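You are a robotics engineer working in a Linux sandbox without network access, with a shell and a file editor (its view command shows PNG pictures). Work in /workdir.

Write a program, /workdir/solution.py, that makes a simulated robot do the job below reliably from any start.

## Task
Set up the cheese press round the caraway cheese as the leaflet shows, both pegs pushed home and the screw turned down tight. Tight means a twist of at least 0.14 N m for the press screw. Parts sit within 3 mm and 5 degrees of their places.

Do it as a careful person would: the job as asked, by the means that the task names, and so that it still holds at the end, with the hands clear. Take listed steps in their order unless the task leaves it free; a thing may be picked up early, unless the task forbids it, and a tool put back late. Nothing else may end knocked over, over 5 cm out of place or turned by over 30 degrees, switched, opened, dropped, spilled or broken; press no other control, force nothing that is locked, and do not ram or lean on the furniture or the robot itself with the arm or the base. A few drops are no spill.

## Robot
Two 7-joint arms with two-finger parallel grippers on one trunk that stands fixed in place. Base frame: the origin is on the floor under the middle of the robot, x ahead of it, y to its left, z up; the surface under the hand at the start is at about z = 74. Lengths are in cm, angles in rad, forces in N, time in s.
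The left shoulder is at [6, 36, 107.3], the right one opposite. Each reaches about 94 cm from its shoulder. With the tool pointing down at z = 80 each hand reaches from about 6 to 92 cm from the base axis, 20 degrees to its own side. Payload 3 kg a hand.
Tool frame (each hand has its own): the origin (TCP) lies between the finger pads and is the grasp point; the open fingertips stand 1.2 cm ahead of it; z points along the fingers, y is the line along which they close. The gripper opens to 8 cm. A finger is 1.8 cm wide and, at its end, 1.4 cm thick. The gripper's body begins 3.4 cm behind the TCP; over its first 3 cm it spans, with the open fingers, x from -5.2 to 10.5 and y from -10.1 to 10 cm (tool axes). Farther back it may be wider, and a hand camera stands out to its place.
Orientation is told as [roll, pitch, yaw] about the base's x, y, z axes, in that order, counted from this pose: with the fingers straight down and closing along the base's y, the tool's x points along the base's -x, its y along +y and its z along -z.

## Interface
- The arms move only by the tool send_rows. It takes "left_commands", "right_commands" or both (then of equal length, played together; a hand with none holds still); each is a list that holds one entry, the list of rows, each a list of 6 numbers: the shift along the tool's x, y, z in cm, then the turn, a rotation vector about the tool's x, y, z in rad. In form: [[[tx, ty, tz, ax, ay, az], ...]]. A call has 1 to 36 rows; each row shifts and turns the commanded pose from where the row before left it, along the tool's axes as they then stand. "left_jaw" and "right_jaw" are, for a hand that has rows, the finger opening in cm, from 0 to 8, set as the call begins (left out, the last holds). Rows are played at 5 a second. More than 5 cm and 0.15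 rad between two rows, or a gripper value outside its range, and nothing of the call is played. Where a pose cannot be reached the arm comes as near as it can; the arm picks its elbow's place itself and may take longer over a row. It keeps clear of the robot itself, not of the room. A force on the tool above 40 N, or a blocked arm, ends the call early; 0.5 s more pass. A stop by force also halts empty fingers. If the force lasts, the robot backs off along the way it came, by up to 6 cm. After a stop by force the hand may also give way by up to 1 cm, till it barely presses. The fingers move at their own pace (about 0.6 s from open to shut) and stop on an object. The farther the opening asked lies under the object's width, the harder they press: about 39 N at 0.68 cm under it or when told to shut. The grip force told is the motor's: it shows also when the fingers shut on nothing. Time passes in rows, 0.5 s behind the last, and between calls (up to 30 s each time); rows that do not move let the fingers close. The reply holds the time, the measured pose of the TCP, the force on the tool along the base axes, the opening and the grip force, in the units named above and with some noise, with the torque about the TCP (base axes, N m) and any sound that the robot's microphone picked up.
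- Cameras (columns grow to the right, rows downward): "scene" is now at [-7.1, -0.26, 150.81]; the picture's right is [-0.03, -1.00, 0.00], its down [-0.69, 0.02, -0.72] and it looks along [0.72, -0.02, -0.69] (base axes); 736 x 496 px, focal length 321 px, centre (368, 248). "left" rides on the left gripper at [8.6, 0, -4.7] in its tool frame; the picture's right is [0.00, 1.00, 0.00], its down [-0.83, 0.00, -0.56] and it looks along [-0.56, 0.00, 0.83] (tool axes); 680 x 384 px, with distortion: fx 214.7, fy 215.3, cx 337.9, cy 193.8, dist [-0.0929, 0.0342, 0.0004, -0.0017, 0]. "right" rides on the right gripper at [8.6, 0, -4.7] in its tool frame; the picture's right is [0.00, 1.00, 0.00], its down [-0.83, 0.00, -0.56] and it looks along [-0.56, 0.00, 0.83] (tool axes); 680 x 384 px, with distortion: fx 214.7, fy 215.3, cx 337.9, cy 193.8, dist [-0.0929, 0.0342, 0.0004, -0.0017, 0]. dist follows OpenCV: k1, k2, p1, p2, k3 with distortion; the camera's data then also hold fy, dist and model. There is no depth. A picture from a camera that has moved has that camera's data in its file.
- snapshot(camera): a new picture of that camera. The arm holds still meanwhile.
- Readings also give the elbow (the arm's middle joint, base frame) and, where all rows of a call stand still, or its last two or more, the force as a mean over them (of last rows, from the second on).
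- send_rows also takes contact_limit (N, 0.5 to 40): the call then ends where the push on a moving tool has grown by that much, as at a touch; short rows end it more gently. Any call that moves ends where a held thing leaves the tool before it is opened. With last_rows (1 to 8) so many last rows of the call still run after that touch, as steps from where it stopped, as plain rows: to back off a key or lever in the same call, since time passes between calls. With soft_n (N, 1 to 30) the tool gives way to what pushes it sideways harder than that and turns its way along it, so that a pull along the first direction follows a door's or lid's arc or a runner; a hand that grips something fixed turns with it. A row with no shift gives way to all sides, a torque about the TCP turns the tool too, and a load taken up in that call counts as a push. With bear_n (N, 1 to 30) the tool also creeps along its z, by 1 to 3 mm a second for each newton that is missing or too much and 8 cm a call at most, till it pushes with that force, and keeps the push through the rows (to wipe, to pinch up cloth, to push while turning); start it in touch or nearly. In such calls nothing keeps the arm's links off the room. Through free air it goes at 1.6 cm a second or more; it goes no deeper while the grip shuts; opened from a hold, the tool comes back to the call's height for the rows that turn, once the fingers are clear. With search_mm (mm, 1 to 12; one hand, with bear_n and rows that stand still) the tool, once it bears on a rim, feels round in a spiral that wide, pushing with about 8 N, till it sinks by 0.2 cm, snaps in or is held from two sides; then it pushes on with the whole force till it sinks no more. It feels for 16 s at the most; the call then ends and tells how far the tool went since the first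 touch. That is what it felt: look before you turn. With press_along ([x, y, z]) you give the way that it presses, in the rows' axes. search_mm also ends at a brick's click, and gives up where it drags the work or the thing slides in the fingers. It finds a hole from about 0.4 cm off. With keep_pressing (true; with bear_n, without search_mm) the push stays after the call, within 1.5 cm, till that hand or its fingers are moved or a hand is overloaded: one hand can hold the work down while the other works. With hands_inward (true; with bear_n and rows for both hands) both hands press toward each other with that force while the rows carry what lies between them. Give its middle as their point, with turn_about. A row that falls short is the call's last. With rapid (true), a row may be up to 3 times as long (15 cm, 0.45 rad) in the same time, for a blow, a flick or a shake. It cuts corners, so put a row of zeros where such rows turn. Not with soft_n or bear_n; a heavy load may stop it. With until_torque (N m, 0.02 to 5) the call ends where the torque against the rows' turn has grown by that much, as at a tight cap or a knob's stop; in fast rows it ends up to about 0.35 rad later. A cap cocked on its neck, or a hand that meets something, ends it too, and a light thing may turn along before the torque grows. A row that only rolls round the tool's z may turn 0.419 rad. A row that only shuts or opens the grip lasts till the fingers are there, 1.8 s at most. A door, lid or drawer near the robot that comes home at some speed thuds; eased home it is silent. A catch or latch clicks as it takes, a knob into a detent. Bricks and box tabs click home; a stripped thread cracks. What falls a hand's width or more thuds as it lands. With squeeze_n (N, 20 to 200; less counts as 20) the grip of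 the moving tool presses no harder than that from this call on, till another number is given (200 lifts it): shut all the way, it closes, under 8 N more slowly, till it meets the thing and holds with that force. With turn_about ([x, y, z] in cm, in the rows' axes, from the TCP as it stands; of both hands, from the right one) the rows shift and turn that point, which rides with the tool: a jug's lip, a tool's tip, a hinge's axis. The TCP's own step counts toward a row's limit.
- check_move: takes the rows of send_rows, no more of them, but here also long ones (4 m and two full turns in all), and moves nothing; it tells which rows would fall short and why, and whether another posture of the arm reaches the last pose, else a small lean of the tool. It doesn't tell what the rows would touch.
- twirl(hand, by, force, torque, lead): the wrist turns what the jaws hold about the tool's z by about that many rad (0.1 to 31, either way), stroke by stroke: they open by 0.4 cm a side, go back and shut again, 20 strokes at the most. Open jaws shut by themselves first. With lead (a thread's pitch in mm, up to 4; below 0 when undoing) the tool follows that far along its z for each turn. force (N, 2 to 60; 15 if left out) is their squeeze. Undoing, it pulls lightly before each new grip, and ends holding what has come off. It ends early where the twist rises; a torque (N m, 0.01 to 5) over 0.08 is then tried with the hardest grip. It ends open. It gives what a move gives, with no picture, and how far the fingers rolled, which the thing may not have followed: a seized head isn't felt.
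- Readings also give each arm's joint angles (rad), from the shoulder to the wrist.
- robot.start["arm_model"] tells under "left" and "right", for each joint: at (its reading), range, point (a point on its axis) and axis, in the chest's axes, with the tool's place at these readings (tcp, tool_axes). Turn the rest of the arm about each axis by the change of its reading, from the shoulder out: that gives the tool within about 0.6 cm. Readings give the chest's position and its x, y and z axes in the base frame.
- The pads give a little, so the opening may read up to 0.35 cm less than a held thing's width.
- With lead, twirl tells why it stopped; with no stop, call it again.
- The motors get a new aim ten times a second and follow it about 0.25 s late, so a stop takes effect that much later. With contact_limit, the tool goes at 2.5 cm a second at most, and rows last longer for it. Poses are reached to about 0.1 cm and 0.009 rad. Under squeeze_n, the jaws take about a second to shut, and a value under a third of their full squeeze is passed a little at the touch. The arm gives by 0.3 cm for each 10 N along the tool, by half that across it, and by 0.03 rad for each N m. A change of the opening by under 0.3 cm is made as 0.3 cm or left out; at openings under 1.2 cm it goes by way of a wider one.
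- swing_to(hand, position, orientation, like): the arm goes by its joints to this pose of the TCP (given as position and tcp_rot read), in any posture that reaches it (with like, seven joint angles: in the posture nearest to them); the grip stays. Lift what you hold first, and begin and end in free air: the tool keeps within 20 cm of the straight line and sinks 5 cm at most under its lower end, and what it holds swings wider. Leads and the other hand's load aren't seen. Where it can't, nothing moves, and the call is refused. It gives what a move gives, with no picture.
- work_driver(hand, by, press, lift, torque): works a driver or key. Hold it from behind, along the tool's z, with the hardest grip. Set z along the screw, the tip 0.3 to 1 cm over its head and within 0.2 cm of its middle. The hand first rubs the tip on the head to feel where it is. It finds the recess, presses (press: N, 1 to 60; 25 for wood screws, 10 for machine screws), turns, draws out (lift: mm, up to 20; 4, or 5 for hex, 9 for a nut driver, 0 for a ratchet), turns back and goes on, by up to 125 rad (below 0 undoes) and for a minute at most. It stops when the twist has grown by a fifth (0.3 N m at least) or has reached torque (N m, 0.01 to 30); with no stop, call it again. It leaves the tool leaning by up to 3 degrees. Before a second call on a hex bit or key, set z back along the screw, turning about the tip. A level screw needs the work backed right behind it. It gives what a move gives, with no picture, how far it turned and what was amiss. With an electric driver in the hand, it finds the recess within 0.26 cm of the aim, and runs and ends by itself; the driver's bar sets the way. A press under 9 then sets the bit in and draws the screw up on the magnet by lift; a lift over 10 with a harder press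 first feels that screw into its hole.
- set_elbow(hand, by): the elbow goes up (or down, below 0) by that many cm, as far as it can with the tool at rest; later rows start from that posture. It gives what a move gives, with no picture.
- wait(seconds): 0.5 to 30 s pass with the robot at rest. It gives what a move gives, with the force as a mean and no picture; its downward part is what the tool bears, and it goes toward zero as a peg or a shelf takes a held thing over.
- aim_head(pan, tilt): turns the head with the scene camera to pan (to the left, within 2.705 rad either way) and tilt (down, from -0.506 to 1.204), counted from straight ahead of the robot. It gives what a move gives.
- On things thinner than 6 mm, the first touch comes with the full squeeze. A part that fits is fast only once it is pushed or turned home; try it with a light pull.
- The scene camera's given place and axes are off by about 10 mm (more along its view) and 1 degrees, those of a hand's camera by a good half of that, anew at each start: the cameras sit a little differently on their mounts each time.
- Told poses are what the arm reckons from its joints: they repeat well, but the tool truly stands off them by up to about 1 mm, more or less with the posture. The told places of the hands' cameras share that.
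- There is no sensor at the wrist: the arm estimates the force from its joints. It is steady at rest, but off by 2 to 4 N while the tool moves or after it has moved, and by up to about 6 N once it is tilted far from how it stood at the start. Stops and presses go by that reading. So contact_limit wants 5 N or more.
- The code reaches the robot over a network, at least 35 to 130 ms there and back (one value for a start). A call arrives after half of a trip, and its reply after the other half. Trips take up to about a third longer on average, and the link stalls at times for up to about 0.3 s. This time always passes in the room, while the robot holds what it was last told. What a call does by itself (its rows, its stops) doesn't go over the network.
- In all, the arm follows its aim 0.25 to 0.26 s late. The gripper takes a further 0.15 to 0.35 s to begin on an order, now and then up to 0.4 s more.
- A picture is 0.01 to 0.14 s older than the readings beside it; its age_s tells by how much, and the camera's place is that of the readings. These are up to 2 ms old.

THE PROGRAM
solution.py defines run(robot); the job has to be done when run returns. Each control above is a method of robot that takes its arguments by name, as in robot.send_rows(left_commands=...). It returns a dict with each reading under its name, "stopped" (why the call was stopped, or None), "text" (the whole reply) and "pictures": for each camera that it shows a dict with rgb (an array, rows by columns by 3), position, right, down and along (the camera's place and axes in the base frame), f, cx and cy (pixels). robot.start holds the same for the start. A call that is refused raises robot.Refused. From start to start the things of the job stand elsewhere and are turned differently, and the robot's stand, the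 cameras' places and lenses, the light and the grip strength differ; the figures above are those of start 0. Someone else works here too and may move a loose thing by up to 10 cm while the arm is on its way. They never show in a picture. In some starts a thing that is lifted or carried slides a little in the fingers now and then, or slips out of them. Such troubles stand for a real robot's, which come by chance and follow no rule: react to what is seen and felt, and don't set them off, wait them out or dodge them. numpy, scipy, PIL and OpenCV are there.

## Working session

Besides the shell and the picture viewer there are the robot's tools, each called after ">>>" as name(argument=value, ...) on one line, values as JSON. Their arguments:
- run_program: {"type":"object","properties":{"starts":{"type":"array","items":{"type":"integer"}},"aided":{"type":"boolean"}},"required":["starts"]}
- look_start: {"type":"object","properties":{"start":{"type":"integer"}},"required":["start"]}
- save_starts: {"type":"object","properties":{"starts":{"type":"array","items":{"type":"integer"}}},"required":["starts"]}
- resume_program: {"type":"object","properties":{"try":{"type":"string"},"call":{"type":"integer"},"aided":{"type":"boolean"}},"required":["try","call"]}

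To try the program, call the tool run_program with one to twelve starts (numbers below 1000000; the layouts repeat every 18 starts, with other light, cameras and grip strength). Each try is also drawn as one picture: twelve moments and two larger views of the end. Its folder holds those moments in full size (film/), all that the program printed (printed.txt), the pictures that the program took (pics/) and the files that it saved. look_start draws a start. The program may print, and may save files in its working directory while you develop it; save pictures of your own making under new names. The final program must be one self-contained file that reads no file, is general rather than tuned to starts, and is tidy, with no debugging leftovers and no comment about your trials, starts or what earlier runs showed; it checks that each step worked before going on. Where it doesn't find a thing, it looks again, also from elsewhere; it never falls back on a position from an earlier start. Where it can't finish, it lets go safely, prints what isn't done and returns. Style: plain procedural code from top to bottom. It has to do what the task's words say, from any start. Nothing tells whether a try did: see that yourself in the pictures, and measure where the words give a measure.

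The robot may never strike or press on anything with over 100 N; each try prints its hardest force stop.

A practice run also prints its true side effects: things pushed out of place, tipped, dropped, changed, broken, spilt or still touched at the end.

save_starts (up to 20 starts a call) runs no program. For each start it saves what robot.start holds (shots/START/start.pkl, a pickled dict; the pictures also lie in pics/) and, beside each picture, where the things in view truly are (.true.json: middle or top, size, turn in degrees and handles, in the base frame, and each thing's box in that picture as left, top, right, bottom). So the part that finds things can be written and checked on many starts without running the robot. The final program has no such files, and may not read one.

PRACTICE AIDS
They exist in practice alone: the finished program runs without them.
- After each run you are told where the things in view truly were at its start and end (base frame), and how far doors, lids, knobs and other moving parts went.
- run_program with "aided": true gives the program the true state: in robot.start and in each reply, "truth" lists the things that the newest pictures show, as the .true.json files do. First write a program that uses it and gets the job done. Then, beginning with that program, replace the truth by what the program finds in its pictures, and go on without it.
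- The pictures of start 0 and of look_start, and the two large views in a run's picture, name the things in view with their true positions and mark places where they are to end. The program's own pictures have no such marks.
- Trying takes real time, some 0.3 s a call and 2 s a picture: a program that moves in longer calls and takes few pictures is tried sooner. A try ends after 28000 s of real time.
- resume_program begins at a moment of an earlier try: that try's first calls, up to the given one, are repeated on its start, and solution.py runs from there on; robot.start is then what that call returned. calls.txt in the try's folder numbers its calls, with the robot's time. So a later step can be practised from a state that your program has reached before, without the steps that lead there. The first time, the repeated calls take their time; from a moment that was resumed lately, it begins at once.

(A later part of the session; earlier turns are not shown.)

>>> run_program(starts=[174,175,176,177,178,180])

```text
start 174: the program ran to its end; ended at 778 s after 416 calls; force stops 0; side effects: none; picture: runs/062_start174/film.png
truly, at the start (base frame, cm): whey cup middle [65.0, -28.0, 76.7], turned -90.0 degrees; drain board middle [56.4, 24.5, 76.6], turned -90.0 degrees; press post middle [73.0, -15.5, 81.7], turned -90.0 degrees; press post middle [73.0, -22.0, 81.7], turned -90.0 degrees; caraway cheese middle [65.0, -18.0, 76.9], turned -90.0 degrees; pressing board middle [73.5, 24.5, 76.6], turned -90.0 degrees; press crossbar middle [66.0, 24.5, 76.9], turned -90.0 degrees; press peg middle [55.5, -16.0, 76.8], turned -90.0 degrees; press peg middle [55.5, -23.0, 76.8], turned -90.0 degrees; press screw middle [73.0, -29.0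, 77.8], turned 0.0 degrees; cheese press base middle [61.9, 1.0, 78.2], turned -90.0 degrees; dark work board middle [64.0, 1.0, 75.9], turned -90.0 degrees; cheese press leaflet middle [90.3, -9.1, 87.3], turned -92.0 degrees
truly, at the end (base frame, cm): whey cup middle [58.3, 1.0, 78.3], turned -125.0 degrees; drain board middle [64.0, 1.0, 81.0], turned -91.0 degrees; press post middle [65.1, 9.0, 84.3], turned -91.0 degrees; press post middle [64.9, -7.1, 84.3], turned -90.0 degrees; caraway cheese middle [65.1, 1.0, 83.3], turned -90.0 degrees; pressing board middle [65.0, 0.9, 85.6], turned -91.0 degrees; press crossbar middle [65.0, 0.9, 87.9], turned -91.0 degrees; press peg middle [64.5, 8.9, 89.2], turned -89.0 degrees; press peg middle [64.4, -7.1, 89.2], turned -91.0 degrees; press screw middle [65.0, 0.9, 88.8], turned 89.0 degrees
screw: turned down with a twist of 0.69 N m
The press is set up and tight.

start 175: the program ran to its end; ended at 942 s after 477 calls; force stops 0; side effects: none; picture: runs/062_start175/film.png
truly, at the start (base frame, cm): whey cup middle [70.0, -18.0, 76.7], turned -90.0 degrees; drain board middle [61.4, 34.5, 76.6], turned -90.0 degrees; press post middle [78.0, -5.5, 81.7], turned -90.0 degrees; press post middle [78.0, -12.0, 81.7], turned -90.0 degrees; caraway cheese middle [70.0, -8.0, 76.9], turned -90.0 degrees; pressing board middle [78.5, 34.5, 76.6], turned -90.0 degrees; press crossbar middle [71.0, 34.5, 76.9], turned -90.0 degrees; press peg middle [60.5, -6.0, 76.8], turned -90.0 degrees; press peg middle [60.5, -13.0, 76.8], turned -90.0 degrees; press screw middle [75.5, -26.0, 75.3], turned -64.0 degrees; cheese press base middle [66.9, 11.0, 78.2], turned -90.0 degrees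; dark work board middle [69.0, 11.0, 75.9], turned -90.0 degrees
truly, at the end (base frame, cm): whey cup middle [63.4, 11.1, 78.3], turned -114.0 degrees; drain board middle [69.1, 11.0, 81.0], turned -90.0 degrees; press post middle [70.1, 18.9, 84.3], turned -90.0 degrees; press post middle [69.9, 2.9, 84.3], turned -90.0 degrees; caraway cheese middle [70.0, 11.0, 83.3], turned -90.0 degrees; pressing board middle [70.0, 11.0, 85.6], turned -91.0 degrees; press crossbar middle [70.0, 11.0, 87.9], turned -91.0 degrees; press peg middle [69.7, 19.0, 89.2], turned -93.0 degrees; press peg middle [69.5, 3.0, 89.2], turned -90.0 degrees; press screw middle [70.0, 11.0, 88.8], turned 89.0 degrees
truly, parts that move: hall light switch turns from 0 (shut) to 14 (open) degrees: 14 at the start, 14 to 14 on the way, 14 at the end
screw: turned down with a twist of 0.72 N m
The press is set up and tight.

start 176: the program ran to its end; ended at 881 s after 461 calls; force stops 0; side effects: none; picture: runs/062_start176/film.png
truly, at the start (base frame, cm): whey cup middle [67.2, -38.0, 75.5], turned -105.0 degrees; drain board middle [56.4, 24.5, 76.6], turned -90.0 degrees; press post middle [73.0, -15.5, 81.7], turned -90.0 degrees; press post middle [73.0, -22.0, 81.7], turned -90.0 degrees; caraway cheese middle [65.0, -18.0, 76.9], turned -90.0 degrees; pressing board middle [73.5, 24.5, 76.6], turned -90.0 degrees; press crossbar middle [66.0, 24.5, 76.9], turned -90.0 degrees; press peg middle [55.5, -16.0, 76.8], turned -90.0 degrees; press peg middle [55.5, -23.0, 76.8], turned -90.0 degrees; press screw middle [65.2, -28.0, 76.5], turned -107.0 degrees; cheese press base middle [61.9, 1.0, 78.2], turned -90.0 degrees; dark work board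 middle [64.0, 1.0, 75.9], turned -90.0 degrees
truly, at the end (base frame, cm): whey cup middle [58.4, 1.1, 78.3], turned -175.0 degrees; drain board middle [64.0, 1.0, 81.0], turned -90.0 degrees; press post middle [65.1, 9.0, 84.3], turned -91.0 degrees; press post middle [64.9, -7.1, 84.3], turned -91.0 degrees; caraway cheese middle [65.1, 1.0, 83.3], turned -90.0 degrees; pressing board middle [65.0, 1.0, 85.6], turned -90.0 degrees; press crossbar middle [65.0, 1.0, 87.9], turned -91.0 degrees; press peg middle [64.7, 9.0, 89.2], turned -92.0 degrees; press peg middle [64.4, -7.2, 89.2], turned -90.0 degrees; press screw middle [65.0, 1.0, 88.8], turned 96.0 degrees
truly, parts that move: hall light switch turns from 0 (shut) to 14 (open) degrees: 14 at the start, 14 to 14 on the way, 14 at the end
screw: turned down with a twist of 0.69 N m
The press is set up and tight.

start 177: the program ran to its end; ended at 1108 s after 572 calls; force stops 0; side effects: none; picture: runs/062_start177/film.png
truly, at the start (base frame, cm): whey cup middle [75.0, -23.0, 76.7], turned -90.0 degrees; drain board middle [66.4, 29.5, 76.6], turned -90.0 degrees; press post middle [83.0, -10.5, 81.7], turned -90.0 degrees; press post middle [83.0, -17.0, 81.7], turned -90.0 degrees; caraway cheese middle [75.0, -13.0, 76.9], turned -90.0 degrees; pressing board middle [83.5, 29.5, 76.6], turned -90.0 degrees; press crossbar middle [76.0, 29.5, 76.9], turned -90.0 degrees; press peg middle [65.5, -11.0, 76.8], turned -90.0 degrees; press peg middle [65.5, -18.0, 76.8], turned -90.0 degrees; press screw middle [81.0, -31.7, 75.3], turned -65.0 degrees; cheese press base middle [71.9, 6.0, 78.2], turned -90.0 degrees; dark work board middle [74.0, 6.0, 75.9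], turned -90.0 degrees
truly, at the end (base frame, cm): whey cup middle [68.4, 6.1, 78.3], turned -118.0 degrees; drain board middle [74.0, 6.0, 81.0], turned -90.0 degrees; press post middle [75.1, 14.0, 84.3], turned -90.0 degrees; press post middle [74.9, -2.0, 84.3], turned -91.0 degrees; caraway cheese middle [75.0, 5.8, 83.3], turned -91.0 degrees; pressing board middle [75.0, 6.0, 85.6], turned -91.0 degrees; press crossbar middle [75.0, 6.1, 87.9], turned -91.0 degrees; press peg middle [74.6, 14.0, 89.2], turned -90.0 degrees; press peg middle [74.3, -2.0, 89.2], turned -91.0 degrees; press screw middle [75.0, 6.1, 88.8], turned 89.0 degrees
truly, parts that move: work kitchen light switch turns from 0 (shut) to 14 (open) degrees: 14 at the start, 14 to 14 on the way, 14 at the end; hall light switch turns from 0 (shut) to 14 (open) degrees: 14 at the start, 14 to 14 on the way, 14 at the end
cheese: the cheese is not where it was
screw: turned down with a twist of 0.64 N m
screw: turned down with a twist of 0.56 N m
The press is set up and tight.

start 178: the program ran to its end; ended at 838 s after 446 calls; force stops 0; side effects: none; picture: runs/062_start178/film.png
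truly, at the start (base frame, cm): whey cup middle [70.0, -23.0, 76.7], turned -90.0 degrees; drain board middle [61.4, 29.5, 76.6], turned -90.0 degrees; press post middle [78.0, -10.5, 81.7], turned -90.0 degrees; press post middle [78.0, -17.0, 81.7], turned -90.0 degrees; caraway cheese middle [70.0, -13.0, 76.9], turned -90.0 degrees; pressing board middle [78.5, 29.5, 76.6], turned -90.0 degrees; press crossbar middle [71.0, 29.5, 76.9], turned -90.0 degrees; press peg middle [60.5, -11.0, 76.8], turned -90.0 degrees; press peg middle [60.5, -18.0, 76.8], turned -90.0 degrees; press screw middle [76.0, -29.7, 76.1], turned 35.0 degrees; cheese press base middle [66.9, 6.0, 78.2], turned -90.0 degrees; dark work board middle [69.0, 6.0, 75.9], turned -90.0 degrees
truly, at the end (base frame, cm): whey cup middle [63.4, 6.1, 78.3], turned -133.0 degrees; drain board middle [69.1, 6.0, 81.0], turned -90.0 degrees; press post middle [70.1, 14.0, 84.3], turned -90.0 degrees; press post middle [69.9, -2.0, 84.3], turned -90.0 degrees; caraway cheese middle [70.1, 6.0, 83.3], turned -90.0 degrees; pressing board middle [70.0, 6.0, 85.6], turned -91.0 degrees; press crossbar middle [70.0, 6.1, 87.9], turned -91.0 degrees; press peg middle [69.7, 14.0, 89.2], turned -93.0 degrees; press peg middle [69.4, -2.0, 89.2], turned -91.0 degrees; press screw middle [70.0, 6.1, 88.8], turned 90.0 degrees
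screw: turned down with a twist of 0.76 N m
The press is set up and tight.

start 180: the program ran to its end; ended at 919 s after 499 calls; force stops 0; side effects: none; picture: runs/062_start180/film.png
truly, at the start (base frame, cm): whey cup middle [65.0, -28.0, 76.7], turned -90.0 degrees; drain board middle [56.4, 24.5, 76.6], turned -90.0 degrees; press post middle [73.0, -15.5, 81.7], turned -90.0 degrees; press post middle [73.0, -22.0, 81.7], turned -90.0 degrees; caraway cheese middle [65.0, -18.0, 76.9], turned -90.0 degrees; pressing board middle [73.5, 24.5, 76.6], turned -90.0 degrees; press crossbar middle [66.0, 24.5, 76.9], turned -90.0 degrees; press peg middle [55.5, -16.0, 76.8], turned -90.0 degrees; press peg middle [55.5, -23.0, 76.8], turned -90.0 degrees; press screw middle [75.5, -38.1, 75.3], turned 11.0 degrees; cheese press base middle [61.9, 1.0, 78.2], turned -90.0 degrees; dark work board middle [64.0, 1.0, 75.9], turned -90.0 degrees
truly, at the end (base frame, cm): whey cup middle [58.3, 1.1, 78.3], turned -126.0 degrees; drain board middle [64.0, 1.0, 81.0], turned -90.0 degrees; press post middle [65.1, 8.9, 84.3], turned -91.0 degrees; press post middle [64.9, -7.0, 84.3], turned -91.0 degrees; caraway cheese middle [65.0, 0.9, 83.3], turned -90.0 degrees; pressing board middle [65.0, 0.9, 85.6], turned -91.0 degrees; press crossbar middle [65.0, 1.0, 87.9], turned -91.0 degrees; press peg middle [64.6, 8.9, 89.2], turned -90.0 degrees; press peg middle [64.5, -7.0, 89.2], turned -91.0 degrees; press screw middle [65.0, 1.0, 88.8], turned 89.0 degrees
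pressing board: the left hand was stopped: stopped in row 6 (left hand): the held thing left the tool; the commanded pose is now the measured one
screw: turned down with a twist of 0.59 N m
The press is set up and tight.
```

View /workdir/runs/062_start176/film.png

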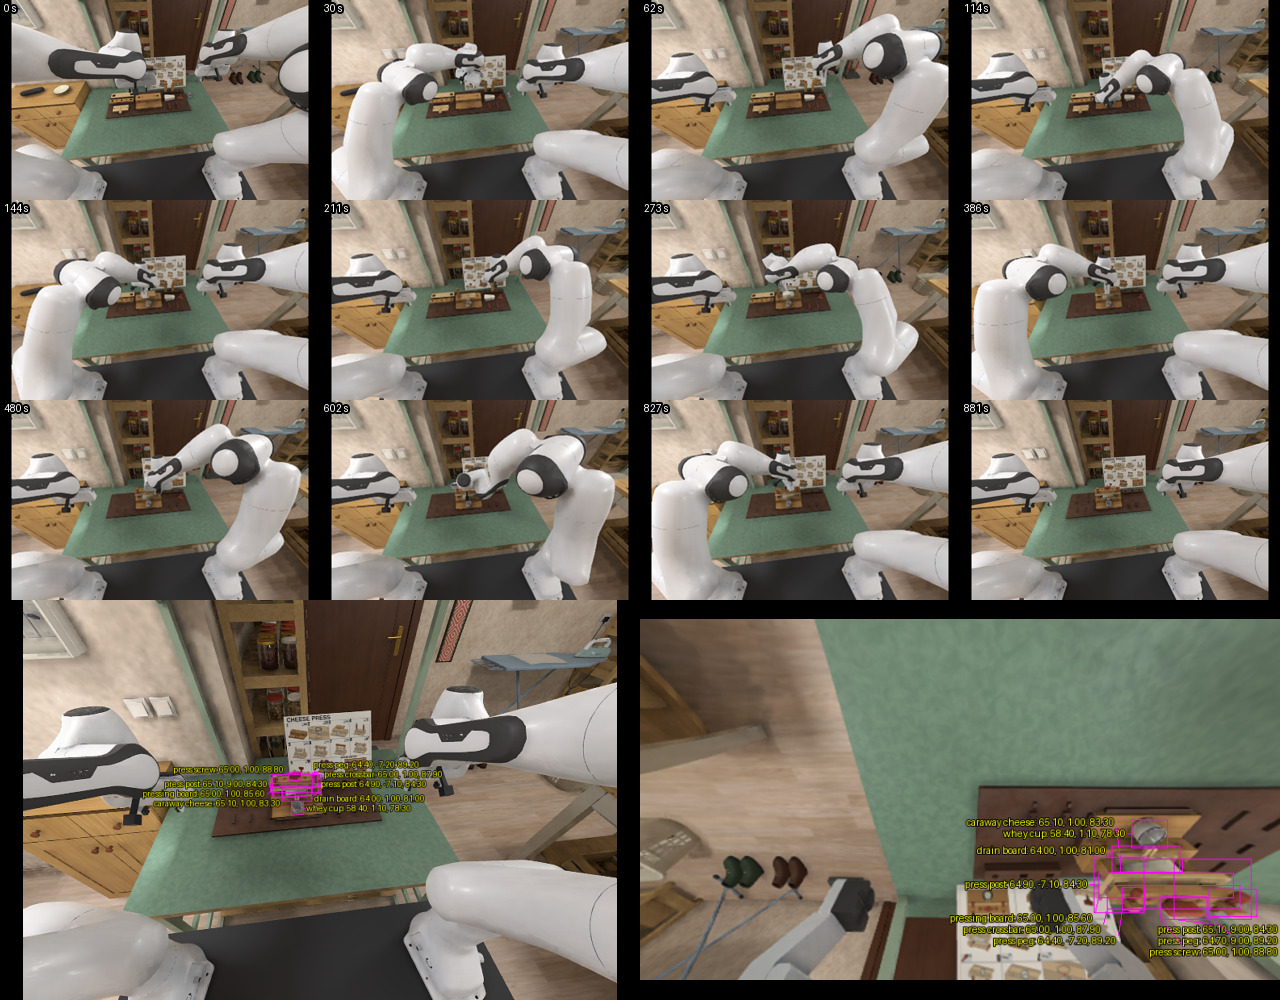

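```bash
cd /workdir; md5sum solution.py v/final_6.py runs/062_start180/solution.py runs/061_start167/solution.py; grep -nE "^(import|from) " solution.py; grep -ciE "open\(|truth|pickle|base64|trial|debug|earlier|layout" solution.py; grep -n "print(" solution.py | cut -c1-110; python3 -m pyflakes solution.py 2>&1 | head -5
```

```text
bf4bfbad4c22942eb1ca29e1908331c5  solution.py
bf4bfbad4c22942eb1ca29e1908331c5  v/final_6.py
bf4bfbad4c22942eb1ca29e1908331c5  runs/062_start180/solution.py
bf4bfbad4c22942eb1ca29e1908331c5  runs/061_start167/solution.py
2:from contextlib import suppress
3:from itertools import product
5:import cv2
6:import numpy as np
7:from scipy.ndimage import map_coordinates
8:from scipy.spatial import ConvexHull
9:from scipy.spatial.transform import Rotation
0
1422:            print(f"{step.name}: {mishap}")
1521:            print(f"screw: turned down with a twist of {twists[-1]:.2f} N m")
1552:            print(f"screw: {mishap}")
1575:        print(f"Giving up: {reason}.")
1582:    print("Not done: " + ", ".join(undone) + "." if undone else "The press is set up and tight.")
python3.13: No module named pyflakes
```

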